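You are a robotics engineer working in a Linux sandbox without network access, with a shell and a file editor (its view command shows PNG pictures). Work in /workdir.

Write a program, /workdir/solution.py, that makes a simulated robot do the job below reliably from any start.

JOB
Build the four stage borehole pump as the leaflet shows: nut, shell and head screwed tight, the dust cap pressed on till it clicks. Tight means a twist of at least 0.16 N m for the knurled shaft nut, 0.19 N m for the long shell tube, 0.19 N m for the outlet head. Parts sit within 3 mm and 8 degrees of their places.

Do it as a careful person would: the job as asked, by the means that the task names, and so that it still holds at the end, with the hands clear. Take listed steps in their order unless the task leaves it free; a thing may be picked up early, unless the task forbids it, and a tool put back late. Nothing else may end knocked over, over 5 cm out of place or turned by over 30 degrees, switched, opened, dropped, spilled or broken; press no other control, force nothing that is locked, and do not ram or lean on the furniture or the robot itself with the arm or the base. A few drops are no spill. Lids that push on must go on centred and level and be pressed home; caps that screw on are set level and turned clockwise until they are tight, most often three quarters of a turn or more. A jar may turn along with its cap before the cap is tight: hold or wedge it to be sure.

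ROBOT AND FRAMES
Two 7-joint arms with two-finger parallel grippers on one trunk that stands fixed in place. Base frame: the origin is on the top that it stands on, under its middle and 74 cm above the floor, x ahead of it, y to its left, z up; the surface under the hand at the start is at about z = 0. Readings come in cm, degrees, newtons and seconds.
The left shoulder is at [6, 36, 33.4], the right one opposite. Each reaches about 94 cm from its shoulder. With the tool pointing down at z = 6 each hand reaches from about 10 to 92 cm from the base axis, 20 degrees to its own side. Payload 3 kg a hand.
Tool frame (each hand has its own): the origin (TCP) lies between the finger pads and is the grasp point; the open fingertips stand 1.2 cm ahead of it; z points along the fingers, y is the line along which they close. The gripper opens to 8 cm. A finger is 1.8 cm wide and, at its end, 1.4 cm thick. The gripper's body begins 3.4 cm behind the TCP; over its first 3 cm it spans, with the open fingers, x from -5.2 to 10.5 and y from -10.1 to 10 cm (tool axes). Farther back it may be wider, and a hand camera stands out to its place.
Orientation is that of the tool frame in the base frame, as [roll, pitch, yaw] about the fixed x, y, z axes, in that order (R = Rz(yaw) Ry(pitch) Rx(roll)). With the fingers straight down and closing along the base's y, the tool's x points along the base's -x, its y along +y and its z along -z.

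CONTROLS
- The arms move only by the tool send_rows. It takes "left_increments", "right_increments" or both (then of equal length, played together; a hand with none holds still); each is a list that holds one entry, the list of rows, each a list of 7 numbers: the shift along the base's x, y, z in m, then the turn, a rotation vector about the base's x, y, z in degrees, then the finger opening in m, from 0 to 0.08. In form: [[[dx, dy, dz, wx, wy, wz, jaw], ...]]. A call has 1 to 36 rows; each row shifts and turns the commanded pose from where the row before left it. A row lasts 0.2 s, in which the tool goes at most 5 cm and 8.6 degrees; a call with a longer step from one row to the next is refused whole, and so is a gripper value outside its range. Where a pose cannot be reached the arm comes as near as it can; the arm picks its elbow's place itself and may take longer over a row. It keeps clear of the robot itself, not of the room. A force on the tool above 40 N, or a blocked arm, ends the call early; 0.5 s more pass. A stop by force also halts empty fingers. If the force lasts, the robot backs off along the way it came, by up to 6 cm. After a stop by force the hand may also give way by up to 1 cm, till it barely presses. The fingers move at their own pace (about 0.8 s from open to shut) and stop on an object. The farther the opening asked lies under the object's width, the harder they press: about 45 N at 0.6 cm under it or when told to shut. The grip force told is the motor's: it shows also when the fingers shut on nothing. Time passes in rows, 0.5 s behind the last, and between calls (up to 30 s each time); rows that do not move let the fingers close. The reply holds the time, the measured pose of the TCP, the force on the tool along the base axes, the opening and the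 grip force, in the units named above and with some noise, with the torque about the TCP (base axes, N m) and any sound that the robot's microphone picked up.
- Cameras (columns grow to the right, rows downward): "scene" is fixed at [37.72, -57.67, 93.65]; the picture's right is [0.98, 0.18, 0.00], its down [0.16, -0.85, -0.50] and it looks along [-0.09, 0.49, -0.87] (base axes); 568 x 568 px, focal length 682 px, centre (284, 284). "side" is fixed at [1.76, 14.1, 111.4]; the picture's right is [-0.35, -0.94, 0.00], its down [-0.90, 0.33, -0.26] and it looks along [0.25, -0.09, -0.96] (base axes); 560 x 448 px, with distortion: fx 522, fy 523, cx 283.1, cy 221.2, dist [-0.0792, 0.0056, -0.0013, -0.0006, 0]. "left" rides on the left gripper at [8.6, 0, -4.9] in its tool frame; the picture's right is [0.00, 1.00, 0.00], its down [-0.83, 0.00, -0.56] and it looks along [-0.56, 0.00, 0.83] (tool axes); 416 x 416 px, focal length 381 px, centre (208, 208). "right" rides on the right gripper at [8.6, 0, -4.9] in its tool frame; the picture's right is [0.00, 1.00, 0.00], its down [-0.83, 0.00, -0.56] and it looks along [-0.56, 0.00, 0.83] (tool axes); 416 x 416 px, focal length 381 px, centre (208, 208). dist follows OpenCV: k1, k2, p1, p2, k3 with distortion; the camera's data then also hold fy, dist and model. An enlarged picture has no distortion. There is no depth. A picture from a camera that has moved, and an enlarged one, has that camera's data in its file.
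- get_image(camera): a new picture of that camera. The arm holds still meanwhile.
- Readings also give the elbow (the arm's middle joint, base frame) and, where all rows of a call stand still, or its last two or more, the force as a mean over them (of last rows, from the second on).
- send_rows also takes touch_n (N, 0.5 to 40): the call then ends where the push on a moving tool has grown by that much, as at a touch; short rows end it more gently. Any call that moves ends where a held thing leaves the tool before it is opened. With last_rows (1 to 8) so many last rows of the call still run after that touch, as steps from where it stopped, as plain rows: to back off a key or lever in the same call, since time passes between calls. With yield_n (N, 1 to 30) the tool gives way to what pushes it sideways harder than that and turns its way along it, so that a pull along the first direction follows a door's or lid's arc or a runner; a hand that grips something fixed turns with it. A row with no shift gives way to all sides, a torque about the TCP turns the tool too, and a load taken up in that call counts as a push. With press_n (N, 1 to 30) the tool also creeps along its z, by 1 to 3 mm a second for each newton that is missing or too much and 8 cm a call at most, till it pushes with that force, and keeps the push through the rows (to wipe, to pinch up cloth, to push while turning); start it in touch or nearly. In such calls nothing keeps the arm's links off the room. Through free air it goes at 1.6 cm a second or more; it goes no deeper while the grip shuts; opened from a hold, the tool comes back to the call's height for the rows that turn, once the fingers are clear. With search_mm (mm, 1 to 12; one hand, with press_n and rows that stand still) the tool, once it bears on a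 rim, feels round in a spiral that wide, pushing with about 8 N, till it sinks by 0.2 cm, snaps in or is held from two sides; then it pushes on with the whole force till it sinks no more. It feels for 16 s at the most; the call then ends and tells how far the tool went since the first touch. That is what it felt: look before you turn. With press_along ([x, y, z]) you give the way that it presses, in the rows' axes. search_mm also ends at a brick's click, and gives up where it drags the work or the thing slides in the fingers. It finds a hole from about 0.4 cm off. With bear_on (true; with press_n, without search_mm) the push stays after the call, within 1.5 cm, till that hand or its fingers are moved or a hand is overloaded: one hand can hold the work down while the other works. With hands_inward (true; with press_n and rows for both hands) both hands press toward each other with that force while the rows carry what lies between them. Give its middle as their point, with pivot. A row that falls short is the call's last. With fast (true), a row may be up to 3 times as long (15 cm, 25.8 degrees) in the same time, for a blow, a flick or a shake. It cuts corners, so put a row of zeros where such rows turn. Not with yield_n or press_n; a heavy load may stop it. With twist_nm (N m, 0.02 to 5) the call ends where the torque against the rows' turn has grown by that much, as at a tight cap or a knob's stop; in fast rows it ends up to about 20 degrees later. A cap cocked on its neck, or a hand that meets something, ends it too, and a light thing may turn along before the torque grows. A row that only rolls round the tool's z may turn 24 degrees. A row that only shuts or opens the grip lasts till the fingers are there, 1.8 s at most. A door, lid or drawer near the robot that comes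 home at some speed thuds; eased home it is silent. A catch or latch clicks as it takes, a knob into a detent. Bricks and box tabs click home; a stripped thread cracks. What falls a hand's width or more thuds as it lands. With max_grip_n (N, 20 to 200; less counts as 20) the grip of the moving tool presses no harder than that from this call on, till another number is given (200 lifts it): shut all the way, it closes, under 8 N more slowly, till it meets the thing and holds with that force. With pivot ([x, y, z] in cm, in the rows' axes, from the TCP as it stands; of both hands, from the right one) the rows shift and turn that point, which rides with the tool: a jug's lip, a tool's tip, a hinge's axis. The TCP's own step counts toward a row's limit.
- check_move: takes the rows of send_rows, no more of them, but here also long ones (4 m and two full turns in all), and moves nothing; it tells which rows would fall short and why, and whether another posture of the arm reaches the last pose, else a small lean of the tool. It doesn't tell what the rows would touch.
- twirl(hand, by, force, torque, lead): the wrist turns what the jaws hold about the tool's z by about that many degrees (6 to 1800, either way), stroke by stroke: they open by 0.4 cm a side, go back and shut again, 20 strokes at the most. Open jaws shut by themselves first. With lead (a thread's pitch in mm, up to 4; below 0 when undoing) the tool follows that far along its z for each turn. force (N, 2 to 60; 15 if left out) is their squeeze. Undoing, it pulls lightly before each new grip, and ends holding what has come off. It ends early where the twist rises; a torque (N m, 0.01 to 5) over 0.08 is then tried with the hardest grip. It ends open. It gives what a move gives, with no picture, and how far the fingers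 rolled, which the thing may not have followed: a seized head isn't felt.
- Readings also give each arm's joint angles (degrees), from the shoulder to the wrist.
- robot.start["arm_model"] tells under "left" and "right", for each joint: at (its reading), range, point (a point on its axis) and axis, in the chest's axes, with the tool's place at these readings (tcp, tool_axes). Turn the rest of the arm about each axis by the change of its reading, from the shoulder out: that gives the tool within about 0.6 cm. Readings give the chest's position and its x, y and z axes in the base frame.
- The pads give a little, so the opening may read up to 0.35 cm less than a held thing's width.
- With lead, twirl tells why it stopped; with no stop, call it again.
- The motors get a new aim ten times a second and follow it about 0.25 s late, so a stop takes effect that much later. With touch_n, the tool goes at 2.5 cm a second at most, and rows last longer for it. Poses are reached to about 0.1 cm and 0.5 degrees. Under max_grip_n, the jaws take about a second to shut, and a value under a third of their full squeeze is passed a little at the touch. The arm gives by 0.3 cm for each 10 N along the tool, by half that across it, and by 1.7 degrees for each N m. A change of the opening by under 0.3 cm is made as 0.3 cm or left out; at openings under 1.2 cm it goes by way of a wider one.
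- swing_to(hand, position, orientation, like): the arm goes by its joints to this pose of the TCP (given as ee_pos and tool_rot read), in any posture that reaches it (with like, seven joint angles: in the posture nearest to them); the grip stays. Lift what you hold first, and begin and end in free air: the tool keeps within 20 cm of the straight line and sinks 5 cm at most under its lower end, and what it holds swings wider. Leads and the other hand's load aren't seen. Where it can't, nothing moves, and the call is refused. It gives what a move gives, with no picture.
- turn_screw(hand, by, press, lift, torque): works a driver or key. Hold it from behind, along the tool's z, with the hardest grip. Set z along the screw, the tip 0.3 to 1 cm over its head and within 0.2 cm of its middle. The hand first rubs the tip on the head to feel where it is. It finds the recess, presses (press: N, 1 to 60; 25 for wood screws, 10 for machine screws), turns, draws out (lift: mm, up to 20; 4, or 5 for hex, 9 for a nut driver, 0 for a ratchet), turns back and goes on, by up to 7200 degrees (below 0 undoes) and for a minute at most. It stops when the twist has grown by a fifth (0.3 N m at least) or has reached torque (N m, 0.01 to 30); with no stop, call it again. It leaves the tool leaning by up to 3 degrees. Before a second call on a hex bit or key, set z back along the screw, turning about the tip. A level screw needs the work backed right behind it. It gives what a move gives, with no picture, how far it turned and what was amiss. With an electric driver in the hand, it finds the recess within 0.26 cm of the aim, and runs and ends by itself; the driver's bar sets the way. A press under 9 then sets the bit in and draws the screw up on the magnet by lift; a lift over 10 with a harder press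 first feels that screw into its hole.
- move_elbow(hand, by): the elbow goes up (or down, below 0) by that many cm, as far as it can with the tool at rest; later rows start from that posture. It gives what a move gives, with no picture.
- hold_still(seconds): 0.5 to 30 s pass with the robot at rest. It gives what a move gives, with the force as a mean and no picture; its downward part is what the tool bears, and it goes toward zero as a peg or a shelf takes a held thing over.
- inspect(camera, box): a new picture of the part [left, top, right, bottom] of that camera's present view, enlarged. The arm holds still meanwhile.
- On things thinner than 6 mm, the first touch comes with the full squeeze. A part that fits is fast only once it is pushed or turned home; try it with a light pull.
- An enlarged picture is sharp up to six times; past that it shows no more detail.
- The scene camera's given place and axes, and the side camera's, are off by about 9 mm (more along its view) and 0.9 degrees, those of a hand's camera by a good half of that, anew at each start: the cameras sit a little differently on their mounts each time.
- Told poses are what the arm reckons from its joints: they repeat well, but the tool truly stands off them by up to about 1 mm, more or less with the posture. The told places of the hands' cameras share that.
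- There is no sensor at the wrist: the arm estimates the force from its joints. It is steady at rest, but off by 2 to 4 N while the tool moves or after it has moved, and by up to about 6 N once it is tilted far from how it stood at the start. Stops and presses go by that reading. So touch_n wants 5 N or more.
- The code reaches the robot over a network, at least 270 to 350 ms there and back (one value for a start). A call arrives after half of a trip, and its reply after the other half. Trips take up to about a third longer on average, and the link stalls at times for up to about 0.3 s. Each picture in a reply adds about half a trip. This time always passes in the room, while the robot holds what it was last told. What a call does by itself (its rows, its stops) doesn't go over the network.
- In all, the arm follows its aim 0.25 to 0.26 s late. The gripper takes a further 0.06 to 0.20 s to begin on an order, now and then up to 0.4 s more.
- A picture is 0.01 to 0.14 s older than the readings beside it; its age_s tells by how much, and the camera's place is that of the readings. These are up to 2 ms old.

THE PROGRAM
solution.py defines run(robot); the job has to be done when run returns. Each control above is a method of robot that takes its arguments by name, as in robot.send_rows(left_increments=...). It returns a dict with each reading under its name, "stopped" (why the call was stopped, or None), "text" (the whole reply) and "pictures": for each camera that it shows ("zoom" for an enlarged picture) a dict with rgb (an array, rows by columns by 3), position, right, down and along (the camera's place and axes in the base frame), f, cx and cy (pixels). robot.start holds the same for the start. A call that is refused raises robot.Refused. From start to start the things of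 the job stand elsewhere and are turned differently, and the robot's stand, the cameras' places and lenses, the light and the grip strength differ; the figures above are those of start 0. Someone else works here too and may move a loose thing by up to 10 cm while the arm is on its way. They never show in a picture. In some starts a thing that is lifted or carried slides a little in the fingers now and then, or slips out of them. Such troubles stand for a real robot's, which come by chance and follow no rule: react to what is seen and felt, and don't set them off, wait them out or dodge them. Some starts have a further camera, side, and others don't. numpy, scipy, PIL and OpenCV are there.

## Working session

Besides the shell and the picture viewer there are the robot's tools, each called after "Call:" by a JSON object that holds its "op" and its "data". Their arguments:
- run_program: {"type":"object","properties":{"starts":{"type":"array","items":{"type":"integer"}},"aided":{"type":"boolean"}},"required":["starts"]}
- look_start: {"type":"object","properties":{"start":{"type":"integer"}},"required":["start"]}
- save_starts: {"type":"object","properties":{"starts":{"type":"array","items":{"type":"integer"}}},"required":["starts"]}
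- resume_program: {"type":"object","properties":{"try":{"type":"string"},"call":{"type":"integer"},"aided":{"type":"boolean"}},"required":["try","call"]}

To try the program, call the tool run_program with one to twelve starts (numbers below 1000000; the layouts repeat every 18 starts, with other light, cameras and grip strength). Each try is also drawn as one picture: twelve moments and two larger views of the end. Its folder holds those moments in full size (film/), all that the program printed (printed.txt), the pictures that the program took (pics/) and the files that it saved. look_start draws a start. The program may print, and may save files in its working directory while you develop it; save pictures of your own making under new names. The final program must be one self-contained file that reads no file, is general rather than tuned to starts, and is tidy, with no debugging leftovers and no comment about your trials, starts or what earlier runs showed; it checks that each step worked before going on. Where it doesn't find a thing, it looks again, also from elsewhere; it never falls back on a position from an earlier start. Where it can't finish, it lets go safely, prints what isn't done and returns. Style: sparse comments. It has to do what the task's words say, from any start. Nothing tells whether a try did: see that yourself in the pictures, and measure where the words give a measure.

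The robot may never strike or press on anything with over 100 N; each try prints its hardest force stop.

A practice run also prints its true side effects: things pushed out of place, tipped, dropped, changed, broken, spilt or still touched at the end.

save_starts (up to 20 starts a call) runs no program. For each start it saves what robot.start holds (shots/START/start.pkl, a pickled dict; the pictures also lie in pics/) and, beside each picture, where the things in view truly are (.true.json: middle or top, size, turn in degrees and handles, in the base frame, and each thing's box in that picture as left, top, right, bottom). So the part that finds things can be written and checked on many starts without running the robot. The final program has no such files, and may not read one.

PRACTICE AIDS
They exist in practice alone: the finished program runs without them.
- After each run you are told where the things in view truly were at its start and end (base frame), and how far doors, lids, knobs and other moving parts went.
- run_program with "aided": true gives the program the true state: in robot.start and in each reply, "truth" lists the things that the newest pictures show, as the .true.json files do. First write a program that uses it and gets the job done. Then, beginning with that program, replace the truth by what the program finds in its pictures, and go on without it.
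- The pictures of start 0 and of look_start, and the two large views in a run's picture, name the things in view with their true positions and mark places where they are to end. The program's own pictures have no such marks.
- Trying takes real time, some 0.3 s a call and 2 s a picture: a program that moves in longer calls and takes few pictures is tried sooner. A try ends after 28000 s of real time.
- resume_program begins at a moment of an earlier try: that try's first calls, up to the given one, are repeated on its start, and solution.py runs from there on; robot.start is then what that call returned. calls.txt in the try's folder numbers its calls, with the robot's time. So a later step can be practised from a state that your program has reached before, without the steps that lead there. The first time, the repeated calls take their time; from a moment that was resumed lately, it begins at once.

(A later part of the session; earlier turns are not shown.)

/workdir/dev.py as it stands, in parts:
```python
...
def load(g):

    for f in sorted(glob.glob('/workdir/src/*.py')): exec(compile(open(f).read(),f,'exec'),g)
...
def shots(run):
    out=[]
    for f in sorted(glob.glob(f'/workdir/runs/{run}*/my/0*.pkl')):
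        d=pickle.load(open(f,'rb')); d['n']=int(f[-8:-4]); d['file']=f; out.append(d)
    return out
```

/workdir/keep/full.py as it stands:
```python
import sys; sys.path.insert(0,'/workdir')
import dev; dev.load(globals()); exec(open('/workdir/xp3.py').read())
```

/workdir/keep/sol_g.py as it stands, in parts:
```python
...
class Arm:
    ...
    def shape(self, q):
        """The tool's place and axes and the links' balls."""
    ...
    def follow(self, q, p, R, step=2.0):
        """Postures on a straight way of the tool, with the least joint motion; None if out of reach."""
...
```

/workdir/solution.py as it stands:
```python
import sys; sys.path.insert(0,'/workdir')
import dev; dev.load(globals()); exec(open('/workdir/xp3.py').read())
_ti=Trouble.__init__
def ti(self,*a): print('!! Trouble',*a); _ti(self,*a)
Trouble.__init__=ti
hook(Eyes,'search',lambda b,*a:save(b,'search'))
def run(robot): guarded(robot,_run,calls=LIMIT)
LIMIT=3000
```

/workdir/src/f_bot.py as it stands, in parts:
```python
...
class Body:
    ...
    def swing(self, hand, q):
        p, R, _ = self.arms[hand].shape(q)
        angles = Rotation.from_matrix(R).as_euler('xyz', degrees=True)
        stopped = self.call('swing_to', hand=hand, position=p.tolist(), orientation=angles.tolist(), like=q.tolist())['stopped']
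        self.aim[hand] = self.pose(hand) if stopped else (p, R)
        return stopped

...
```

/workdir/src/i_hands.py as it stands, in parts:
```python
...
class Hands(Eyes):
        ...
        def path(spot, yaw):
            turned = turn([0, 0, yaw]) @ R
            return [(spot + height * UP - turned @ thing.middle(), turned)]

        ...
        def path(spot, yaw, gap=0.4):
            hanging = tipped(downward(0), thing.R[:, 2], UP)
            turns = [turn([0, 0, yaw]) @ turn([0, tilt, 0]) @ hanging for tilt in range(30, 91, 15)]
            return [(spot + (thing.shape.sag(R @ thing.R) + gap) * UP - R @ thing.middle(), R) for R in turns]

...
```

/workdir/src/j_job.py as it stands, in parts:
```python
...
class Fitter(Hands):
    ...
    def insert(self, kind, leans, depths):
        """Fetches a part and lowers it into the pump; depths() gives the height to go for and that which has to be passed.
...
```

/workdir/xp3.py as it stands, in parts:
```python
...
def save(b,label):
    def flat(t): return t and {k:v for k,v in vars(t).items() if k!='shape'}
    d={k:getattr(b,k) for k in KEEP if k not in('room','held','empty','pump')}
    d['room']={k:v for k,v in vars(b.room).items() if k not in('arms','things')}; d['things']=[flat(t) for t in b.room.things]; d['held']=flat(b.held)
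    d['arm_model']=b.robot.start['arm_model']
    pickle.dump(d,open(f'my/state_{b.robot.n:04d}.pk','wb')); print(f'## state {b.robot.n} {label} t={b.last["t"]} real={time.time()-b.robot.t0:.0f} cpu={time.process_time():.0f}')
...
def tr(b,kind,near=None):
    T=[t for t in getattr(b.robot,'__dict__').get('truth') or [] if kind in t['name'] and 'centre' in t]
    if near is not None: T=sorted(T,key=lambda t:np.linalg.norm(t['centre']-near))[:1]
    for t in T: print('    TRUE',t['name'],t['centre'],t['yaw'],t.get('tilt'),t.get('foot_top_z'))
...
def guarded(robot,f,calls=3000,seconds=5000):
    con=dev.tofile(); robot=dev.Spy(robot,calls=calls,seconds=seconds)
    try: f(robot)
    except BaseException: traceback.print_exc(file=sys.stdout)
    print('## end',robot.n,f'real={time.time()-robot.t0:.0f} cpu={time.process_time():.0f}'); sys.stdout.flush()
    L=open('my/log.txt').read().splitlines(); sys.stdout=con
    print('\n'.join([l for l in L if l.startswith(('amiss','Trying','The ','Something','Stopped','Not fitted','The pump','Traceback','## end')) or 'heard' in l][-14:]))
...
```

```bash
cd /workdir && cp keep/sol_g.py solution.py; cat > /tmp/cs.py <<'EOF'
import sys
run,lo,hi=sys.argv[1],int(sys.argv[2]),int(sys.argv[3])
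t0=0;out=[]
for l in open(f'/workdir/runs/{run}/calls.txt'):
    n,t,_,name=l.split(); n=int(n); t=float(t)
    if lo<=n<=hi:
        s={'send_rows':'r','hold_still':'h','swing_to':f'{n}S','inspect':f'{n}I','get_image':f'{n}G','check_move':'c','twirl':f'\n{n}TW'}[name]
        out.append(s+(f'({t-t0:.1f})' if name in('send_rows','swing_to') and len(sys.argv)>4 else ''))
    t0=t
print(' '.join(out))
EOF
python3 /tmp/cs.py 070_start281 480 720 t; grep -n "== tube\|place for\|set down\|Trouble\|replanned" runs/071_start281/my/log.txt | cut -c1-200
```

```text
r(3.0) 481S(3.2) r(1.8) h 484I c r(3.4) r(1.4) r(1.1) r(1.1) r(1.4) r(1.4) r(1.9) 493S(2.2) r(1.5) h 496G r(1.8) r(1.1) r(1.1) r(1.9) r(1.3) r(1.0) 
503TW r(1.1) r(1.0) 
506TW r(1.1) r(1.1) r(1.0) r(1.1) 
511TW r(1.2) r(1.3) r(1.2) r(1.2) r(1.3) r(1.3) r(1.1) r(1.3) 520S(2.6) h 522I 523S(2.8) h 525I r(3.3) 527S(1.9) h 529I c r(3.4) r(1.5) r(1.8) r(1.5) r(1.8) h 537G r(3.7) 539S(4.4) h 541G r(3.2) r(2.3) r(1.5) r(1.8) 546S(3.5) r(1.2) 548S(3.5) 549S(2.1) h 551I r(2.1) h 554I r(2.2) 556S(2.9) h 558I 559S(7.7) 560S(1.7) r(1.1) 562S(2.7) h 564I c r(3.5) r(1.4) r(1.1) r(1.2) r(1.1) r(1.9) r(1.5) r(1.8) h 575G 576S(7.3) h 578G r(3.5) r(2.6) r(1.4) r(2.1) 583S(4.5) 584S(2.3) r(1.0) 586S(3.5) 587S(2.9) h 589I c r(4.3) r(1.7) r(1.0) r(1.1) r(2.0) r(1.5) r(1.9) 598S(3.4) r(1.5) h 601G r(2.1) r(1.2) r(1.1) r(1.2) r(3.9) r(1.0) r(8.0) r(1.7) r(1.3) r(1.0) r(1.1) r(1.1) r(1.2) 
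615TW r(1.6) r(1.1) 
618TW r(1.3) r(1.2) r(1.8) r(1.2) r(1.3) r(1.2) r(1.3) r(1.3) r(1.3) r(1.3) r(1.0) r(2.1) 631S(2.1) h 633I 634S(3.5) h 636I 637S(6.7) r(1.5) 639S(4.1) r(2.1) h 642I c r(3.6) r(2.4) r(1.0) r(1.1) r(1.1) r(1.7) r(1.4) r(1.9) r(2.1) 653S(1.7) r(1.5) h 656G r(2.3) r(1.0) r(1.1) r(1.1) r(2.3) r(1.1) r(1.9) h 665G r(3.8) 667S(2.0) h 669G r(3.5) r(2.5) r(1.3) r(1.8) r(1.3) 675S(3.2) r(1.8) r(8.0) r(1.4) r(1.3) r(1.0) 
681TW r(1.9) r(1.5) r(1.4) r(1.1) 
686TW r(1.1) r(1.2) r(1.1) r(5.8) h 692G r(3.6) 694S(2.6) h 696G r(4.2) r(2.6) r(1.2) r(1.9) r(1.6) 702S(4.9) 703S(3.7) h 705I c r(3.4) r(1.5) r(1.0) r(1.1) r(1.1) r(1.9) r(1.5) r(1.8) h 716G 717S(10.1) h 719G r(4.0)
661:== tube [30.5  6.3  2.7] 90 1.84 left 186 0 0 [  38.   11.    0.  145.   -0.   25. -136.]
681:place for tube [1.8, [38.0, 20.0, 0.0], 300, [37.8, 24.8, 1.2, 119.7, -20.6, 103.7, -12.0]] of 1
688:set down tube miss 0.0
695:== tube [38. 20.  0.] 0 0.31 right 150 0 0 [ 61.  25.  -1. 104.   0.  51. -90.]
787:place for head [1.4, [38.0, 20.0, 0.0], 340, [28.4, 3.8, -1.9, 163.3, -1.5, 12.8, 8.0]] of 1
794:set down head miss 0.0
832:place for tube [0.4, [46.0, 32.0, 0.0], 60, [4.6, -7.8, 1.3, 155.8, -0.1, 31.6, 66.0]] of 1
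839:set down tube miss 0.0
846:== tube [46. 32.  0.] 0 0.04 left 170 -45 0 [   7.   19.   -0.  114.   -2.   92. -182.]
866:place for tube [3.8, [46.0, 32.0, 0.0], 280, [4.8, -7.6, 2.1, 155.5, 29.1, 31.2, -98.0]] of 3
883:== tube [47.2 25.4  2.7] 90 1.85 left 280 0 0 [ -1.   2.  -0. 158.   0.  20. -82.]
901:place for tube [3.0, [46.0, 32.0, 0.0], 280, [97.6, 67.1, -64.8, 127.9, -12.0, 78.5, -56.0]] of 1
902:!! Trouble no clear way for the left arm
908:place for tube [3.1, [46.0, 32.0, 0.0], 280, [31.2, 31.0, 0.3, 122.9, -51.5, 106.7, -20.0]] of 1
915:set down tube miss 88.8
943:== tube [43.  49.4  2.9] 91 1.96 left 100 0 0 [ -3.   2.   1. 158.  -0.  20.  98.]
962:place for tube [3.3, [46.0, 32.0, 0.0], 280, [97.6, 67.4, -64.6, 127.5, -12.2, 78.9, -56.0]] of 1
970:set down tube miss 0.0
977:== tube [46. 32.  0.] 0 0.16 left 250 0 0 [  -2.  -12.    8.  154.    3.   38. -106.]
1118:place for head [1.9, [38.0, 20.0, 0.0], 160, [29.5, 3.7, -3.5, 165.9, -4.0, 5.8, -170.0]] of 1
1125:set down head miss 0.0
1275:place for cap [1.9, [38.0, -28.0, 0.0], 200, [22.1, 7.5, -7.1, 155.2, -1.3, 36.9, -184.0]] of 1
1283:set down cap miss 0.0
```

```bash
cd /workdir && sed -n '661,700p' runs/071_start281/my/log.txt | cut -c1-200; cat src/b_arm.py | sed -n 1,88p; sed -n 118,164p src/b_arm.py
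```

```text
== tube [30.5  6.3  2.7] 90 1.84 left 186 0 0 [  38.   11.    0.  145.   -0.   25. -136.]
  [501] 1056.9 send_rows l n1 d[0.0, 0.0, 0.0] w[0.0, 0.0, 0.0] j7.3  -> [40.44, -7.12, 26.57] [179.9, 7.8, -29.9] F[0.2, 0.5, -3.0] Tz-0.05 w7.29 0.0
  [502] 1059.1 swing_to l dq 8  -> [42.45, 7.56, 18.81] [180.0, 0.0, 5.8] F[1.2, 0.9, -1.7] Tz-0.1 w7.29 0.1
  [503] 1060.6 send_rows l n3 d[0.0, -0.0, -8.0] w[0.0, 0.0, 0.0] j7.3  -> [42.46, 7.49, 10.79] [180.0, 0.1, 5.5] F[0.2, 1.6, -1.3] Tz-0.03 w7.29 0.0
  [504] 1061.9 hold_still l  {'seconds': 0.5} -> [42.45, 7.51, 10.82] [179.9, 0.1, 5.5] F[0.1, 1.6, -1.5] Tz-0.02 w7.29 0.0
  [505] inspect left tube
located tube [36.95  7.28  2.73] [-0.19  0.28 -0.01] 0.6
  [506] check every row is in reach
  [507] 1066.5 send_rows l n7 d[-0.32, 1.0, -6.56] w[0.0, 0.0, 8.0] j7.3 {'touch_n': 9} -> [42.08, 8.51, 4.24] [-179.9, 0.2, 13.5] F[1.2, 1.0, -1.6] Tz-0.07 w7.29 0.1
  [508] 1068.1 send_rows l n4 d[-0.0, 0.0, -1.5] w[0.0, 0.0, 0.0] j7.3 {'touch_n': 9} -> [42.07, 8.55, 2.73] [-179.9, 0.2, 13.5] F[1.2, 1.5, -0.6] Tz-0.06 w7.29 0.2
  [509] 1069.2 send_rows l n1 d[0.02, -0.02, 0.04] w[-0.0, -0.2, 0.1] j7.3  -> [42.05, 8.43, 2.75] [179.9, -0.3, 13.5] F[1.8, 0.8, -1.2] Tz-0.06 w7.29 0.1
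  [510] 1070.3 send_rows l n1 d[0.04, 0.07, 0.03] w[0.0, 0.3, 0.1] j7.3  -> [42.09, 8.59, 2.75] [-179.9, 0.2, 13.5] F[1.4, 1.1, -1.1] Tz-0.15 w7.29 0.1
  [511] 1071.3 send_rows l n1 d[0.01, -0.06, 0.03] w[-0.0, -0.2, 0.1] j7.3  -> [42.07, 8.45, 2.84] [-179.9, 0.2, 13.5] F[1.6, 0.8, -0.6] Tz-0.13 w7.29 0.1
  [512] 1073.4 send_rows l n1 d[0.0, 0.0, 0.0] w[0.0, 0.0, 0.0] j0.0 {'max_grip_n': 200} -> [42.14, 8.46, 2.85] [179.8, -0.2, 13.9] F[1.6, 1.3, -0.5] Tz-0.13 w5.38 24.4
  [513] 1074.8 send_rows l n3 d[0.0, 0.0, 1.5] w[0.0, 0.0, 0.0] j0.0  -> [42.15, 8.53, 4.31] [179.8, -0.3, 14.0] F[1.2, 1.2, -3.7] Tz-0.15 w5.38 23.6
  [514] 1076.7 send_rows l n5 d[0.25, -1.0, 6.47] w[0.0, 0.0, 0.0] j0.0  -> [42.35, 7.46, 10.84] [180.0, -0.3, 13.9] F[0.6, 0.9, -5.3] Tz-0.17 w5.34 22.6
  [515] 1078.1 hold_still l  {'seconds': 0.5} -> [42.34, 7.45, 10.8] [180.0, -0.3, 13.9] F[0.4, 0.7, -5.6] Tz-0.17 w5.34 22.8
  [516] get_image left tube
   tight [-0.13  0.01 -0.03  0.    0.12  0.  ] 0.53 loose [-0.07  0.   -0.1  -0.03 19.74  0.  ] 0.62
in hand tube [-0.07  0.   -0.1  -0.03 19.74  0.  ] 0.62
place for tube [1.8, [38.0, 20.0, 0.0], 300, [37.8, 24.8, 1.2, 119.7, -20.6, 103.7, -12.0]] of 1
  [517] 1081.7 send_rows l n3 d[-0.1, 0.0, 7.9] w[0.2, -0.1, 0.1] j0.0  -> [42.31, 7.47, 18.72] [180.0, -0.3, 13.9] F[1.6, 1.1, -4.6] Tz-0.13 w5.34 22.8
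  [518] 1086.1 swing_to l dq 0  -> [37.96, 20.0, 17.09] [-179.7, -70.4, 119.5] F[0.4, 2.3, -6.1] Tz0.12 w5.34 22.5
  [519] 1087.4 hold_still l  {'seconds': 0.5} -> [37.99, 20.01, 17.07] [-179.5, -70.3, 119.4] F[0.7, 2.7, -6.2] Tz0.17 w5.34 23.0
  [520] get_image left tube
   tight [-0.02  0.    0.02 -0.01  0.08  0.  ] 0.45 loose [ 0.03 -0.    0.19  0.12 12.56  0.  ] 0.6
in hand tube [ 0.03 -0.    0.19  0.12 12.56  0.  ] 0.6
set down tube miss 0.0
  [521] 1090.7 send_rows l n4 d[0.07, -0.12, -3.73] w[-10.9, -6.3, -0.0] j0.0 {'touch_n': 9} -> [38.06, 19.87, 13.38] [179.8, -57.8, 120.0] F[-0.3, 1.4, -5.6] Tz-0.03 w5.34 22.4
  [522] 1093.4 send_rows l n9 d[0.0, 0.0, -1.8] w[0.0, 0.0, -0.0] j0.0 {'touch_n': 6} -> [38.09, 19.87, 12.11] [179.8, -57.9, 120.0] F[-0.7, 2.1, -5.6] Tz0.03 w5.34 22.3
      >> stopped in row 8 (left hand): the force on the tool changed by as much as was asked; the commanded pose now lies on the row's line, as far along as the tool got
  [523] 1094.8 send_rows l n1 d[0.0, 0.0, 0.0] w[0.0, 0.0, 0.0] j7.3  -> [38.1, 19.87, 12.12] [179.8, -57.9, 120.0] F[-0.3, 1.9, -2.7] Tz0.1 w7.22 0.0
  [524] 1096.9 send_rows l n6 d[-0.03, 0.03, 5.02] w[0.0, 0.0, 0.0] j7.3  -> [38.01, 19.95, 17.16] [179.9, -57.8, 119.9] F[-0.4, 2.5, -3.4] Tz-0.13 w7.22 0.0
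    tube end [-0.  0.  1.]
== tube [38. 20.  0.] 0 0.31 right 150 0 0 [ 61.  25.  -1. 104.   0.  51. -90.]
  [525] 1100.4 swing_to l dq 0  -> [44.67, 35.92, 58.01] [177.5, 6.4, 159.9] F[0.6, 0.5, -1.1] Tz-0.19 w7.22 0.0
  [526] 1101.7 send_rows r n1 d[0.0, 0.0, 0.0] w[0.0, 0.0, 0.0] j7.3  -> [36.11, -61.23, 41.53] [-179.9, -0.1, 140.0] F[0.3, 0.3, -0.3] Tz-0.07 w7.25 0.0
  [527] 1104.8 swing_to r dq 2  -> [54.17, -16.48, 39.97] [180.0, -0.1, -87.9] F[0.2, 0.9, -0.3] Tz-0.13 w7.25 0.1
  [528] 1106.9 swing_to r dq 3  -> [37.93, 20.01, 19.95] [179.8, 0.0, -30.1] F[-0.4, -0.3, -0.2] Tz-0.06 w7.25 0.1
  [529] 1108.2 hold_still r  {'seconds': 0.5} -> [38.03, 19.98, 19.99] [-179.9, 0.1, -30.1] F[-0.5, -0.4, 0.0] Tz0.01 w7.25 0.2
# ---------------------------------------------------------------- arms and obstacles

JOINT_AXES = np.array([[0, 0, 1], [0, 1, 0], [0, 0, 1], [0, 1, 0], [1, 0, 0], [0, 1, 0], [0, 0, -1]], float)
JOINT_STEPS = np.array([[0, 0, 0], [0, 0, 0], [0, 0, 31.6], [8.25, 0, 0], [38.4, 0, 8.25], [0, 0, 0], [8.8, 0, 0]])
SQUARE = np.array([0, 0, 0, 90, 0, 90, 0.0])
WRIST_TO_TCP, STRAIGHT_ELBOW, WRIST_ROLL = 20.7, 26.8, 88
# Balls that cover the links in the square posture: link, offset from its joint, radius. One arm mirrors the other.
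LINK_BALLS = np.array([
    [0, 0, -7, 0, 6], [0, 0, -2, -1, 6.3], [0, 0, -3, -7, 6], [0, 0, 0, -13, 6],
    [1, 0, 7, 0, 6], [1, 0, 2, 1, 6.3], [1, 0, 3, 7, 6], [1, 0, 0, 13, 6], [1, 0, 0, 18, 6],
    [2, 0, 0, -9, 6], [2, 4, 2, -4, 5.8], [2, 8, 5.5, 0, 5.6], [3, 0, -5.5, 0, 5.6], [3, 0, 0, 0, 5.8],
    [3, 4, -2, 4.5, 5.8], [3, 9.5, 0, 8, 6], [4, -23, 0, 0, 6], [4, -18, 4, 0, 5.2], [4, -13, 8, 0, 4.2],
    [4, -7, 9, 0, 4.2], [4, 0, 7.5, 0, 5.4], [5, 0, 0, 0, 5.6], [5, 4.5, 0, 0, 5.4], [5, 8.8, 0, 4.5, 5.4],
    [5, 8.8, 0, -1, 5], [6, 0, 0, -6.5, 5]])
HAND_BALLS = np.array(
    [[0, y, z, 2.3] for y in np.linspace(-8.2, 8.2, 7) for z in (-5.3, -8.8)]
    + [[0, -7, -12.8, 2.6], [0, 7, -12.8, 2.6], [-3.5, 0, -5.9, 2.25], [9.4, 0, -6.0, 2.2], [6.8, 0, -7.5, 1.2],
       [4.4, 0, -8.6, 1.4]])


def hand_balls(opening, load=None):
    """Balls in the tool frame that cover the hand, its fingers and what it holds."""
    fingers = [[x, side * (opening / 2 + y), z, r] for side in (-1, 1)
               for x, y, z, r in ((-0.3, 0.7, 0.45, 0.8), (0.3, 0.7, 0.45, 0.8), (0, 1.1, -0.9, 1.2), (0, 1.6, -2.4, 1.3))]
    return np.vstack([HAND_BALLS, fingers] + ([load] if load is not None else []))


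def ball_gaps(a, b):
    """Least gap between the balls a (..., n, 4) and b (m, 4), for each ball of a."""
    squares = dot(a[..., :3], a[..., :3])[..., None] + dot(b[:, :3], b[:, :3]) - 2 * a[..., :3] @ b[:, :3].T
    return (np.sqrt(np.maximum(squares, 0)) - b[:, 3]).min(-1) - a[..., 3]


def box_gaps(balls, low, high):
    outside = np.maximum(np.subtract(low, balls[..., :3]), balls[..., :3] - high)
    return np.linalg.norm(np.maximum(outside, 0), axis=-1) + np.minimum(outside.max(-1), 0) - balls[..., 3]


def post_gaps(balls, posts):
    """Least gap to upright cylinders (x, y, radius, top)."""
    posts = np.asarray(posts, float)
    side = np.hypot(balls[..., 0, None] - posts[:, 0], balls[..., 1, None] - posts[:, 1]) - posts[:, 2]
    over = balls[..., 2, None] - posts[:, 3]
    gaps = np.hypot(np.maximum(side, 0), np.maximum(over, 0)) + np.minimum(np.maximum(side, over), 0)
    return gaps.min(-1) - balls[..., 3]


def placed(balls, p, R):
    """Tool frame balls at tool poses p (..., 3), R (..., 3, 3)."""
    centres = p[..., None, :] + balls[:, :3] @ np.swapaxes(R, -1, -2)
    return np.concatenate([centres, np.broadcast_to(balls[:, 3:], centres.shape[:-1] + (1,))], -1)


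class Arm:
    def __init__(self, start, hand):
        model = start['arm_model'][hand]
        self.shoulder = np.add(model['point'][0], start['chest position'])
        self.low, self.high = np.array(model['range']).T
        mirror = np.sign(model['axis'][0][2])
        self.signs = np.array([mirror, 1, mirror, 1, mirror, 1, mirror])
        self.offsets = LINK_BALLS[:, None, 1:4] * [1, mirror, 1]

    def frames(self, q):
        angles = np.radians(np.asarray(q) * self.signs - SQUARE)
        R = np.broadcast_to(np.eye(3), angles.shape[:-1] + (3, 3))
        p = self.shoulder
        points, turns = [], []
        for i, axis in enumerate(JOINT_AXES):
            K = np.cross(np.eye(3), axis)
            a = angles[..., i, None, None]
            p = p + R @ JOINT_STEPS[i]
            R = R @ (np.eye(3) + np.sin(a) * K + (1 - np.cos(a)) * (K @ K))
            points.append(p)
            turns.append(R)
        return np.stack(points, -2), np.stack(turns, -3)

    def shape(self, q):
        """The tool's place and axes and the links' balls."""
        points, turns = self.frames(q)
        link = LINK_BALLS[:, 0].astype(int)
        centres = points[..., link, :] + dot(turns[..., link, :, :], self.offsets)
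        balls = np.concatenate([centres, np.broadcast_to(LINK_BALLS[:, 4:], centres.shape[:-1] + (1,))], -1)
        R = turns[..., 6, :, :] * [-1, 1, -1]
        return points[..., 6, :] + WRIST_TO_TCP * R[..., 2], R, balls

    def slack(self, q):
        return np.minimum(q - self.low, self.high - q).min(-1)

    def nudged(self, q, p, R):
        """Postures moved with the least joint motion towards tool poses, and by how much they missed these before."""
        points, turns = self.frames(q)
        tool = turns[..., 6, :, :] * [-1, 1, -1]
        tcp = points[..., 6, :] + WRIST_TO_TCP * tool[..., 2]
        axes = dot(turns, JOINT_AXES[:, None]) * self.signs[:, None]
        J = np.concatenate([np.cross(axes, tcp[..., None, :] - points), 30 * axes], -1)
        miss = np.concatenate([p - tcp, 30 * np.radians(rotvec(R @ np.swapaxes(tool, -1, -2)))], -1)
        step = J @ np.linalg.solve(np.swapaxes(J, -1, -2) @ J + 0.3 * np.eye(6), miss[..., None])
        return q + np.degrees(step[..., 0]), np.linalg.norm(miss, axis=-1)

    def levelled(self, q):
        """A run of postures with the tool's tilt passing evenly from the first to the last, as a swing may keep it."""
        p, R, _ = self.shape(q)
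        R = tipped(R, unit(np.linspace(R[0, 2], R[-1, 2], len(q))), UP)
        for _ in range(3):
            q, _ = self.nudged(q, p, R)
        return q

    def follow(self, q, p, R, step=2.0):
        """Postures on a straight way of the tool, with the least joint motion; None if out of reach."""
        p0, R0, _ = self.shape(q)
        swing = rotvec(R @ R0.T)
        count = int(max(np.linalg.norm(p - p0) / step, np.linalg.norm(swing) / (4 * step))) + 1
        way, roll = [np.array(q, float)], max(WRIST_ROLL, abs(q[4])) + 4
        for t in np.linspace(0, 1, count + 1)[1:]:
            q = way[-1]
            for _ in range(4):
                q, miss = self.nudged(q, p0 + t * (p - p0), turn(t * swing) @ R0)
                if miss < 0.5:
                    break
            if miss > 0.5 or self.slack(q) < 1.5 or q[3] < STRAIGHT_ELBOW + 4 or abs(q[4]) > roll:
                return None
            way.append(q)
        return np.array(way)

    def trace(self, q, poses):
        """Postures on straight ways through several poses; None if out of reach."""
        way = np.array([q])
        for p, R in poses:
            leg = self.follow(way[-1], p, R)
            if leg is None:
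                return None
            way = np.vstack([way, leg[1:]])
        return way
```

```bash
cd /workdir && python3 /tmp/cs.py 070_start285 925 967 t; echo; python3 /tmp/cs.py 070_start289 1125 1166 t; echo; python3 /tmp/cs.py 070_start289 640 900; cat > solution.py <<'EOF'
import sys; sys.path.insert(0,'/workdir')
import dev; dev.load(globals()); exec(open('/workdir/xp3.py').read())
import pickle
def trial(robot):
    print('The start text:', robot.start['text'].replace('\n',' | '))
    robot.start['arm_model']=pickle.load(open('/workdir/runs/071_start281/my/start.pkl','rb'))['arm_model']
    b=Fitter(robot)
    b.robot.tag='tube'; b.robot.get_image(camera='scene'); tr(b,'tube')
    b.swing('left',b.parked['left'])
    b.robot.get_image(camera='scene'); tr(b,'tube')
def run(robot): guarded(robot,trial)
EOF
```

```text
r(1.8) h 927G r(3.0) 929S(1.7) r(1.4) h 932G r(2.7) r(2.3) r(1.4) r(1.8) r(1.4) 938S(1.5) h 940I c r(3.4) r(1.6) r(2.0) r(1.4) r(1.8) 947S(2.3) r(1.7) h 950G r(1.7) r(0.9) r(1.0) r(1.1) r(2.6) r(2.4) r(2.4) r(1.8) r(1.3) 960S(1.6) h 962I 963S(2.7) h 965I 966S(4.5)

1125I c r(3.3) r(1.7) r(1.0) r(1.0) r(1.0) r(2.0) r(1.4) r(1.8) r(2.3) 1136S(2.1) h 1138G r(1.7) r(1.0) r(2.3) r(1.0) r(1.6) r(1.1) r(4.5) r(2.0) h 1148G r(1.8) r(1.0) r(2.4) r(1.0) r(1.7) r(1.0) r(6.3) r(2.4) r(2.4) r(1.7) r(1.2) r(1.5) h 1162I 1163S(2.7) h 1165I 1166S(6.5)


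640TW r r r r h 646G r 648S h 650G r r r r r 656S 657S h 659I c r r r r r h 667G 668S h 670G r r r r r r r r r 680S r r 683S 684S h 686I c r r r r r r r h 696G r 698S h 700G r r r r 705S r 707S r h 710I c r r r r r r r r r r r r h 725G r h 728I 729S h 731I 732S h 734I 735S h 737I 738S 739S h 741G 742S h 744I 745S h 747I r r h 751I c r r r r r h 759G 760S r h 763G r r r r 768S r 770S r h 773I c r r r r r r r r 783S h 785G r r r r r 
791TW r r r r 
796TW r r r r r r r r r r r 808S h 810I 811S h 813I 814S r 816S 817S h 819I c r r r r r r r r 829S r h 832G r r r r r r r r r r 
843TW r r r r r 
849TW r r r r r 
855TW r r r r r 
861TW r r r r r 
867TW r r r 
871TW r r r 
875TW r r r r r r r r r r r r r r 
890TW r r r h 895G r 897S h 899G r
```

Call:
{"op": "resume_program", "data": {"try": "070_start281", "call": 545, "aided": true}}

```text
start 281: the program ran to its end; ended at 1184 s after 3 calls; force stops 0; side effects: none; picture: runs/072_start281/film.png
truly, at the start (base frame, cm): strainer sleeve middle [12.1, 0.9, 1.4], turned -6.0 degrees; stage bowl middle [8.0, 16.7, 0.8], turned -70.0 degrees; stage impeller middle [19.4, -25.8, 0.9], turned 95.0 degrees; diffuser plate middle [44.2, 27.1, 0.5], turned -165.0 degrees; stage bowl middle [21.6, 10.3, 0.8], turned -24.0 degrees; stage impeller middle [23.0, -11.6, 0.9], turned 46.0 degrees; diffuser plate middle [36.1, 33.8, 0.5], turned 50.0 degrees; stage bowl middle [18.0, 21.7, 0.8], turned 94.0 degrees; stage impeller middle [29.0, -19.3, 0.9], turned 37.0 degrees; diffuser plate middle [9.4, -16.2, 0.5], turned 173.0 degrees; stage bowl middle [34.6, 12.7, 0.8], turned 43.0 degrees; stage impeller middle [49.1, 13.7, 0.9], turned 167.0 degrees; diffuser plate middle [32.8, -42.4,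 0.5], turned 13.0 degrees; top bearing middle [48.2, 3.5, 0.7], turned -63.0 degrees; check valve middle [55.3, -33.9, 2.1], turned -29.0 degrees; knurled shaft nut middle [25.0, -0.4, 0.6], turned 93.0 degrees
truly, at the end (base frame, cm): strainer sleeve middle [38.5, -6.0, 4.4], turned -14.0 degrees; stage bowl middle [38.5, -6.0, 14.1], turned -10.0 degrees; stage impeller middle [38.5, -6.0, 14.7], turned -27.0 degrees; diffuser plate middle [38.5, -6.1, 10.8], turned 144.0 degrees; stage bowl middle [38.5, -6.0, 11.9], turned 36.0 degrees; stage impeller middle [38.5, -6.0, 10.4], turned 91.0 degrees; diffuser plate middle [38.5, -6.1, 13.0], turned -10.0 degrees; stage bowl middle [38.5, -6.0, 9.8], turned 84.0 degrees; stage impeller middle [38.5, -6.0, 12.6], turned -150.0 degrees; diffuser plate middle [38.5, -6.0, 15.2], turned 102.0 degrees; stage bowl middle [38.5, -6.0, 7.6], turned -4.0 degrees; stage impeller middle [38.5, -6.0, 8.2], turned 149.0 degrees; diffuser plate middle [38.5, -6.0, 8.7], turned 63.0 degrees; top bearing middle [38.5, -6.0, 16.2], turned -83.0 degrees; check valve middle [55.3, -33.9, 2.1], turned -29.0 degrees; knurled shaft nut middle [38.5, -6.0, 17.7], turned 93.0 degrees
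The start text: t: 1179.4 | left_ee_pos: [38.09, 19.87, 17.26] | left_tool_rot: [178.5, -82.3, 121.5] | left_contact_force: [0.2, 2.9, -2.3] | left_wrist_torque: [0.06, -0.33, 0.16] | left_grip_width: 7.22 | left_finger_force: 0.0 | left_joint angles: [40.2, 32.6, -0.1, 113.0, -21.8, 114.6, -12.1] | left_elbow: [24.3, 20.5, 55.6] | right_ee_pos: [36.12, -61.26, 41.61] | right_tool_rot: [180.0, 0.1, 140.0] | right_contact_force: [0.0, 0.9, 0.2] | right_wrist_torque: [-0.12, 0.07, -0.01] | right_grip_width: 6.16 | right_finger_force: 0.0 | right_joint angles: [-38.4, -30.1, -1.4, 136.0, -0.7, 74.0, 0.7] | right_elbow: [-1.0, -30.7, 64.89] | left joints allow a turn about the tool's z of: [260.0, -170.0] | chest position: [0.0, 0.01, 33.42] | chest axes: [[1.0, 0.0, 0.0], [0.0, 1.0, 0.0], [0.0, 0.0, 1.0]] | heard: thud | hardest press of base, trunk or arm so far: 49 N | stops so far: 1
## end 3 real=3 cpu=1
```

```bash
cd /workdir && cp keep/sol_g.py solution.py; tail -12 runs/072_start281/my/log.txt | cut -c1-220; python3 - <<'EOF'
import dev,pickle,numpy as np
from PIL import Image
g={}; dev.load(g)
S=dev.shots('072')
Image.fromarray(np.hstack([s['pic']['rgb'] for s in S])).save('/tmp/v.png')
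st=pickle.load(open('/workdir/runs/071_start281/my/start.pkl','rb'))
arm=g['Arm'](st,'left')
np.set_printoptions(precision=1,suppress=True,linewidth=160)
q=np.array([40.2, 32.6, -0.1, 113.0, -21.8, 114.6, -12.1])
p,R,L=arm.shape(q); print(p,R[:,2]); print(L[14:])
way=arm.follow(q,p-5.6*g['UP'],R); print(way[-1]); print(arm.shape(way[-1])[2][14:])
print(g['post_gaps'](arm.shape(way[-1])[2][14:],[(38.5,-6,2.85,17),(38.5,-6,1.3,18.3)]))
EOF
```

```text
The start text: t: 1179.4 | left_ee_pos: [38.09, 19.87, 17.26] | left_tool_rot: [178.5, -82.3, 121.5] | left_contact_force: [0.2, 2.9, -2.3] | left_wrist_torque: [0.06, -0.33, 0.16] | left_grip_width: 7.22 | left_finger_
  [1] get_image scene tube
  [2] 1182.8 swing_to l dq 0  -> [44.56, 36.09, 57.99] [177.7, 6.6, 160.0] F[1.5, 1.6, -1.3] Tz-0.1 w7.22 0.0
  [3] get_image scene tube
## end 3 real=3 cpu=1
[38.1 19.9 17.3] [-0.5  0.9 -0.1]
[[30.2 18.2 54.8  5.8]
 [33.5 12.8 52.3  6. ]
 [36.2 10.6 47.6  6. ]
 [35.   6.7 42.6  5.2]
 [33.9  2.8 37.6  4.2]
 [35.6  0.1 32.5  4.2]
 [39.9 -1.6 27.   5.4]
 [46.1  2.2 28.6  5.6]
 [47.3  2.2 24.2  5.4]
 [50.6 -1.7 20.7  5.4]
 [47.8  3.  19.9  5. ]
 [45.1  7.7 19.2  5. ]]
[ 40.   39.7  -0.2 110.9 -21.3 109.8 -10.3]
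[[32.2 16.7 51.2  5.8]
 [35.3 11.5 48.1  6. ]
 [37.7  9.5 43.1  6. ]
 [36.2  5.9 38.   5.2]
 [34.7  2.3 32.9  4.2]
 [36.2 -0.1 27.5  4.2]
 [40.1 -1.5 21.7  5.4]
 [46.4  2.3 23.   5.6]
 [47.4  2.2 18.6  5.4]
 [50.6 -1.7 15.1  5.4]
 [47.8  3.  14.3  5. ]
 [45.1  7.7 13.6  5. ]]
[33.9 28.1 22.6 17.3 12.4  6.3 -0.6  4.9  4.   4.5  5.1  7.4]
```

View /tmp/v.png

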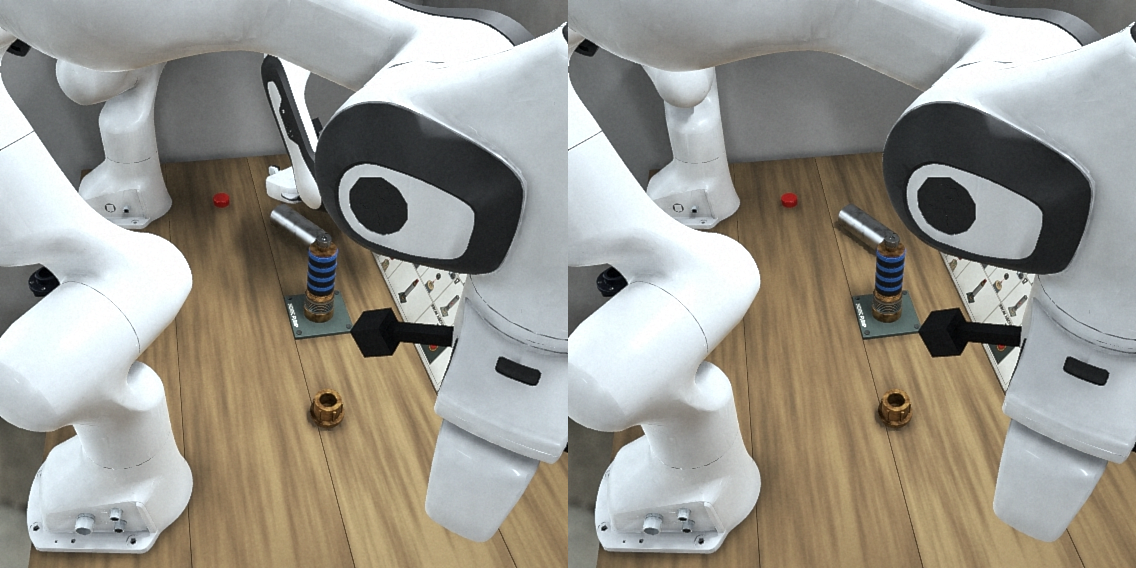

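```bash
cd /workdir && grep -h ">>" runs/0[4-7]*/my/log.txt | sed 's/[0-9.]\+/N/g' | cut -c1-150 | sort | uniq -c | sort -rn | head -24; for f in $(grep -l "over 40\|above 40\|limit" runs/0[4-7]*/my/log.txt); do echo $f; grep -B1 "over 40\|above 40\|limit" $f | cut -c1-200 | head -6; done | head -70
```

```text
   1598       >> head pan, tilt: [N, N]
    266       >> strokes: N
    242       >> stopped in row N (left hand): the force on the tool changed by as much as was asked; the commanded pose now lies on the row's line, as far al
    226       >> fingers rolled: N
    219       >> stopped in row N (right hand): the force on the tool changed by as much as was asked; the commanded pose now lies on the row's line, as far a
    202       >> head pan, tilt: [-N, N]
    108       >> stopped: the twist at the wrist rose to the torque asked for
     40       >> fingers rolled: -N
     31       >> heard: snap
     12       >> stopped in row N (right hand): the held thing left the tool; the commanded pose is now the measured one
      8       >> stopped: it has come off its thread and is still held
      8       >> stopped in row N (right hand): it sank and bears again, or is held from two sides; the commanded pose is now the measured one
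      6       >> stopped in row N (left hand): it sank and bears again, or is held from two sides; the commanded pose is now the measured one
      4       >> the right tool went since the first touch: [-N, -N, -N]
      4       >> stopped in row N (left hand): the held thing left the tool; the commanded pose is now the measured one
      4       >> heard: thud
      2       >> the right tool went since the first touch: [N, -N, N]
      2       >> the right tool went since the first touch: [N, -N, -N]
      2       >> the left tool went since the first touch: [N, -N, -N]
      2       >> the left tool went since the first touch: [-N, N, N]
      2       >> the left tool went since the first touch: [-N, N, -N]
      2       >> stopped in row N (right hand): the force on the tool passed its limit at N N (the readings are from after the stop); the commanded pose is no
      1       >> the right tool went since the first touch: [-N, -N, N]
      1       >> the left tool went since the first touch: [N, -N, N]
runs/044_start81/my/log.txt
  [678] 1472.9 send_rows r n7 d[11.25, 4.82, -14.52] w[10.1, 16.1, -5.4] j0.0  -> [43.14, 32.75, 10.56] [-171.5, 10.7, 6.4] F[-0.5, 0.8, -4.5] Tz0.23 w5.33 25.6
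      >> stopped in row 7 (right hand): the force on the tool passed its limit at 40 N (the readings are from after the stop); the commanded pose is now the measured one
Stopped: stopped in row 7 (right hand): the force on the tool passed its limit at 40 N (the readings are from after the stop); the commanded pose is now the measured one.
runs/063_start243/my/log.txt
    print_exception(sys.exception(), limit=limit, file=file, chain=chain)
--
    te = TracebackException(type(value), value, tb, limit=limit, compact=True)
--
runs/063_start248/my/log.txt
    print_exception(sys.exception(), limit=limit, file=file, chain=chain)
--
    te = TracebackException(type(value), value, tb, limit=limit, compact=True)
--
runs/065_start253/my/log.txt
  [913] 2260.9 send_rows r n8 d[0.0, 0.0, 0.0] w[0.0, 0.0, 0.0] j0.0 {'press_n': 30} -> [38.52, -5.95, 24.02] [-179.5, -2.4, -19.9] F[0.8, 0.9, 2.1] Tz-0.06 w3.63 26.4
      >> stopped in row 4 (right hand): the force on the tool passed its limit at 40 N (the readings are from after the stop); the commanded pose is now the measured one
```

```bash
cd /workdir && python3 /tmp/cs.py 070_start285 560 925 t | cut -c1-700; echo; python3 /tmp/cs.py 070_start289 640 726 t
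```

```text
r(1.0) r(1.1) r(1.0) 
563TW r(1.2) r(1.3) r(1.4) r(1.2) r(1.2) r(1.2) r(1.2) r(1.4) r(1.2) r(1.3) r(1.3) r(1.0) r(1.1) 577S(2.0) h 579I 580S(2.8) h 582I r(2.9) 584S(5.9) 585S(3.5) h 587I c r(3.6) r(1.6) r(2.0) r(1.5) r(1.9) h 595G r(4.4) 597S(3.5) 598S(3.6) h 600G r(3.5) r(2.5) r(1.2) r(1.8) 605S(5.9) r(2.2) 607S(2.9) h 609I c r(3.5) r(1.4) r(2.0) r(1.4) r(1.8) r(2.5) 617S(2.7) h 619G r(2.2) r(1.0) r(8.0) r(3.9) r(1.2) r(1.0) 
626TW r(1.2) r(1.3) r(1.9) r(1.3) r(1.3) r(1.2) r(1.0) r(2.0) r(1.8) h 637I 638S(2.5) h 640I 641S(6.7) r(1.2) 643S(3.2) h 645I c r(3.6) r(1.4) r(1.0) r(1.9) r(1.4) r(1.8) 653S(3.9) r(1.4) h 656G r(2.3) r(1.1) r(1.1) r(1.0) r(2.3) r(1.0) r(1.8) h 665G r(4.7) 667S(3.1) h 669G r(3.1) r(2.4) r(1.5) r(1.8) r(1.3) r(3.5) r(1.0) r(8.0) r(1.5) r(1.2) r(1.0) r(1.0) r(1.1) r(1.0) 
684TW r(1.7) r(1.3) r(1.1) r(1.0) r(1.0) 
690TW r(1.9) r(1.2) r(1.1) r(5.7) h 696G r(5.0) 698S(6.3) 699S(5.1) h 701G r(3.4) r(2.3) r(1.2) r(1.8) r(1.8) 707S(2.5) h 709I c r(3.4) r(1.7) r(1.0) r(1.0) r(1.0) r(1.7) r(1.4) r(1.8) h 720G 721S(15.0) h 723G r(3.6) r(1.5) r(1.6) r(1.9) r(2.0) r(1.8) r(1.2) r(1.8) r(1.1) 733S(3.1) r(1.6) h 736I c r(3.4) r(1.6) r(1.0) r(1.0) r(1.0) r(1.9) r(1.4) r(1.8) h 747G 748S(6.3) r(1.4) h 751G r(3.0) r(2.5) r(1.1) r(1.7) r(1.6) 757S(2.7) h 759I c r(3.4) r(1.7) r(1.0) r(1.0) r(1.9) r(1.3) r(1.9) 768S(3.4) r(1.4) h 771G r(2.1) r(1.0) r(1.2) r(1.0) r(8.0) r(3.8) r(1.2) r(1.0) 
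780TW r(1.6) r(1.0) r(1.0) r(1.0) r(1.0) 
786TW r(1.2) r(1.3) r(1.9) r(1.2) r(1.3) r(1.2) r(1.2) r(0.9) r(2.1) 796S(2.0) h 798I 799S(3.3) h 801I r(3.2) 803S(3.5) h 805I c r(3.4) r(1.4) r(1.1) r(1.0) r(1.9) r(1.5) r(1.8) 814S(3.8) r(1.4) h 817G r(1.9) r(1.0) r(1.0) r(1.1) r(1.6) r(1.2) r(1.0) r(1.1) r(1.0) r(1.0) 
828TW r(1.2) r(1.1) r(1.0) r(1.0) r(1.0) 
834TW r(1.2) r(1.2) r(1.9) r(1.2) r(1.2) r(1.2) r(1.2) r(1.3) r(1.2) r(1.2) r(1.2) r(1.0) r(1.4) r(1.7) h 850I 851S(2.8) h 853I 854S(7.0) r(1.5) 856S(3.3) r(2.0) h 859I c r(3.4) r(1.4) r(1.0) r(1.0) r(1.4) r(1.4) r(1.8) h 869G r(3.9) 871S(2.7) r(1.4) h 874G r(2.7) r(2.4) r(1.3) r(1.8) 879S(2.6) r(1.5) 881S(3.2) 882S(2.4) h 884I c r(3.4) r(1.6) r(1.0) r(1.0) r(1.0) r(1.5) r(1.4) r(1.9) 894S(2.5) r(1.6) h 897G r(1.6) r(1.0) r(1.0) r(1.0) r(3.6) r(1.2) r(1.5) 905S(1.6) h 907I 908S(3.1) h 910I r(3.1) 912S(3.3) 913S(3.1) r(1.5) h 916I c r(3.4) r(1.6) r(1.0) r(1.0) r(1.0) r(2.0) r(1.4) r(1.8)


640TW r(1.0) r(1.2) r(1.1) r(5.7) h 646G r(5.9) 648S(1.9) h 650G r(3.4) r(2.5) r(1.4) r(1.8) r(1.7) 656S(5.4) 657S(3.6) h 659I c r(3.5) r(1.4) r(1.9) r(1.5) r(1.8) h 667G 668S(19.3) h 670G r(3.9) r(1.6) r(1.8) r(2.0) r(2.0) r(1.7) r(1.2) r(1.8) r(2.2) 680S(2.7) r(1.4) r(1.2) 683S(3.5) 684S(3.5) h 686I c r(3.4) r(1.6) r(1.1) r(1.0) r(1.9) r(1.5) r(1.8) h 696G r(7.5) 698S(5.2) h 700G r(3.4) r(2.2) r(1.3) r(1.8) 705S(5.8) r(1.1) 707S(3.5) r(1.4) h 710I c r(3.4) r(1.4) r(1.0) r(1.2) r(1.0) r(1.7) r(1.4) r(1.8) r(2.4) r(1.6) r(2.8) r(1.6) h 725G r(12.8)
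```

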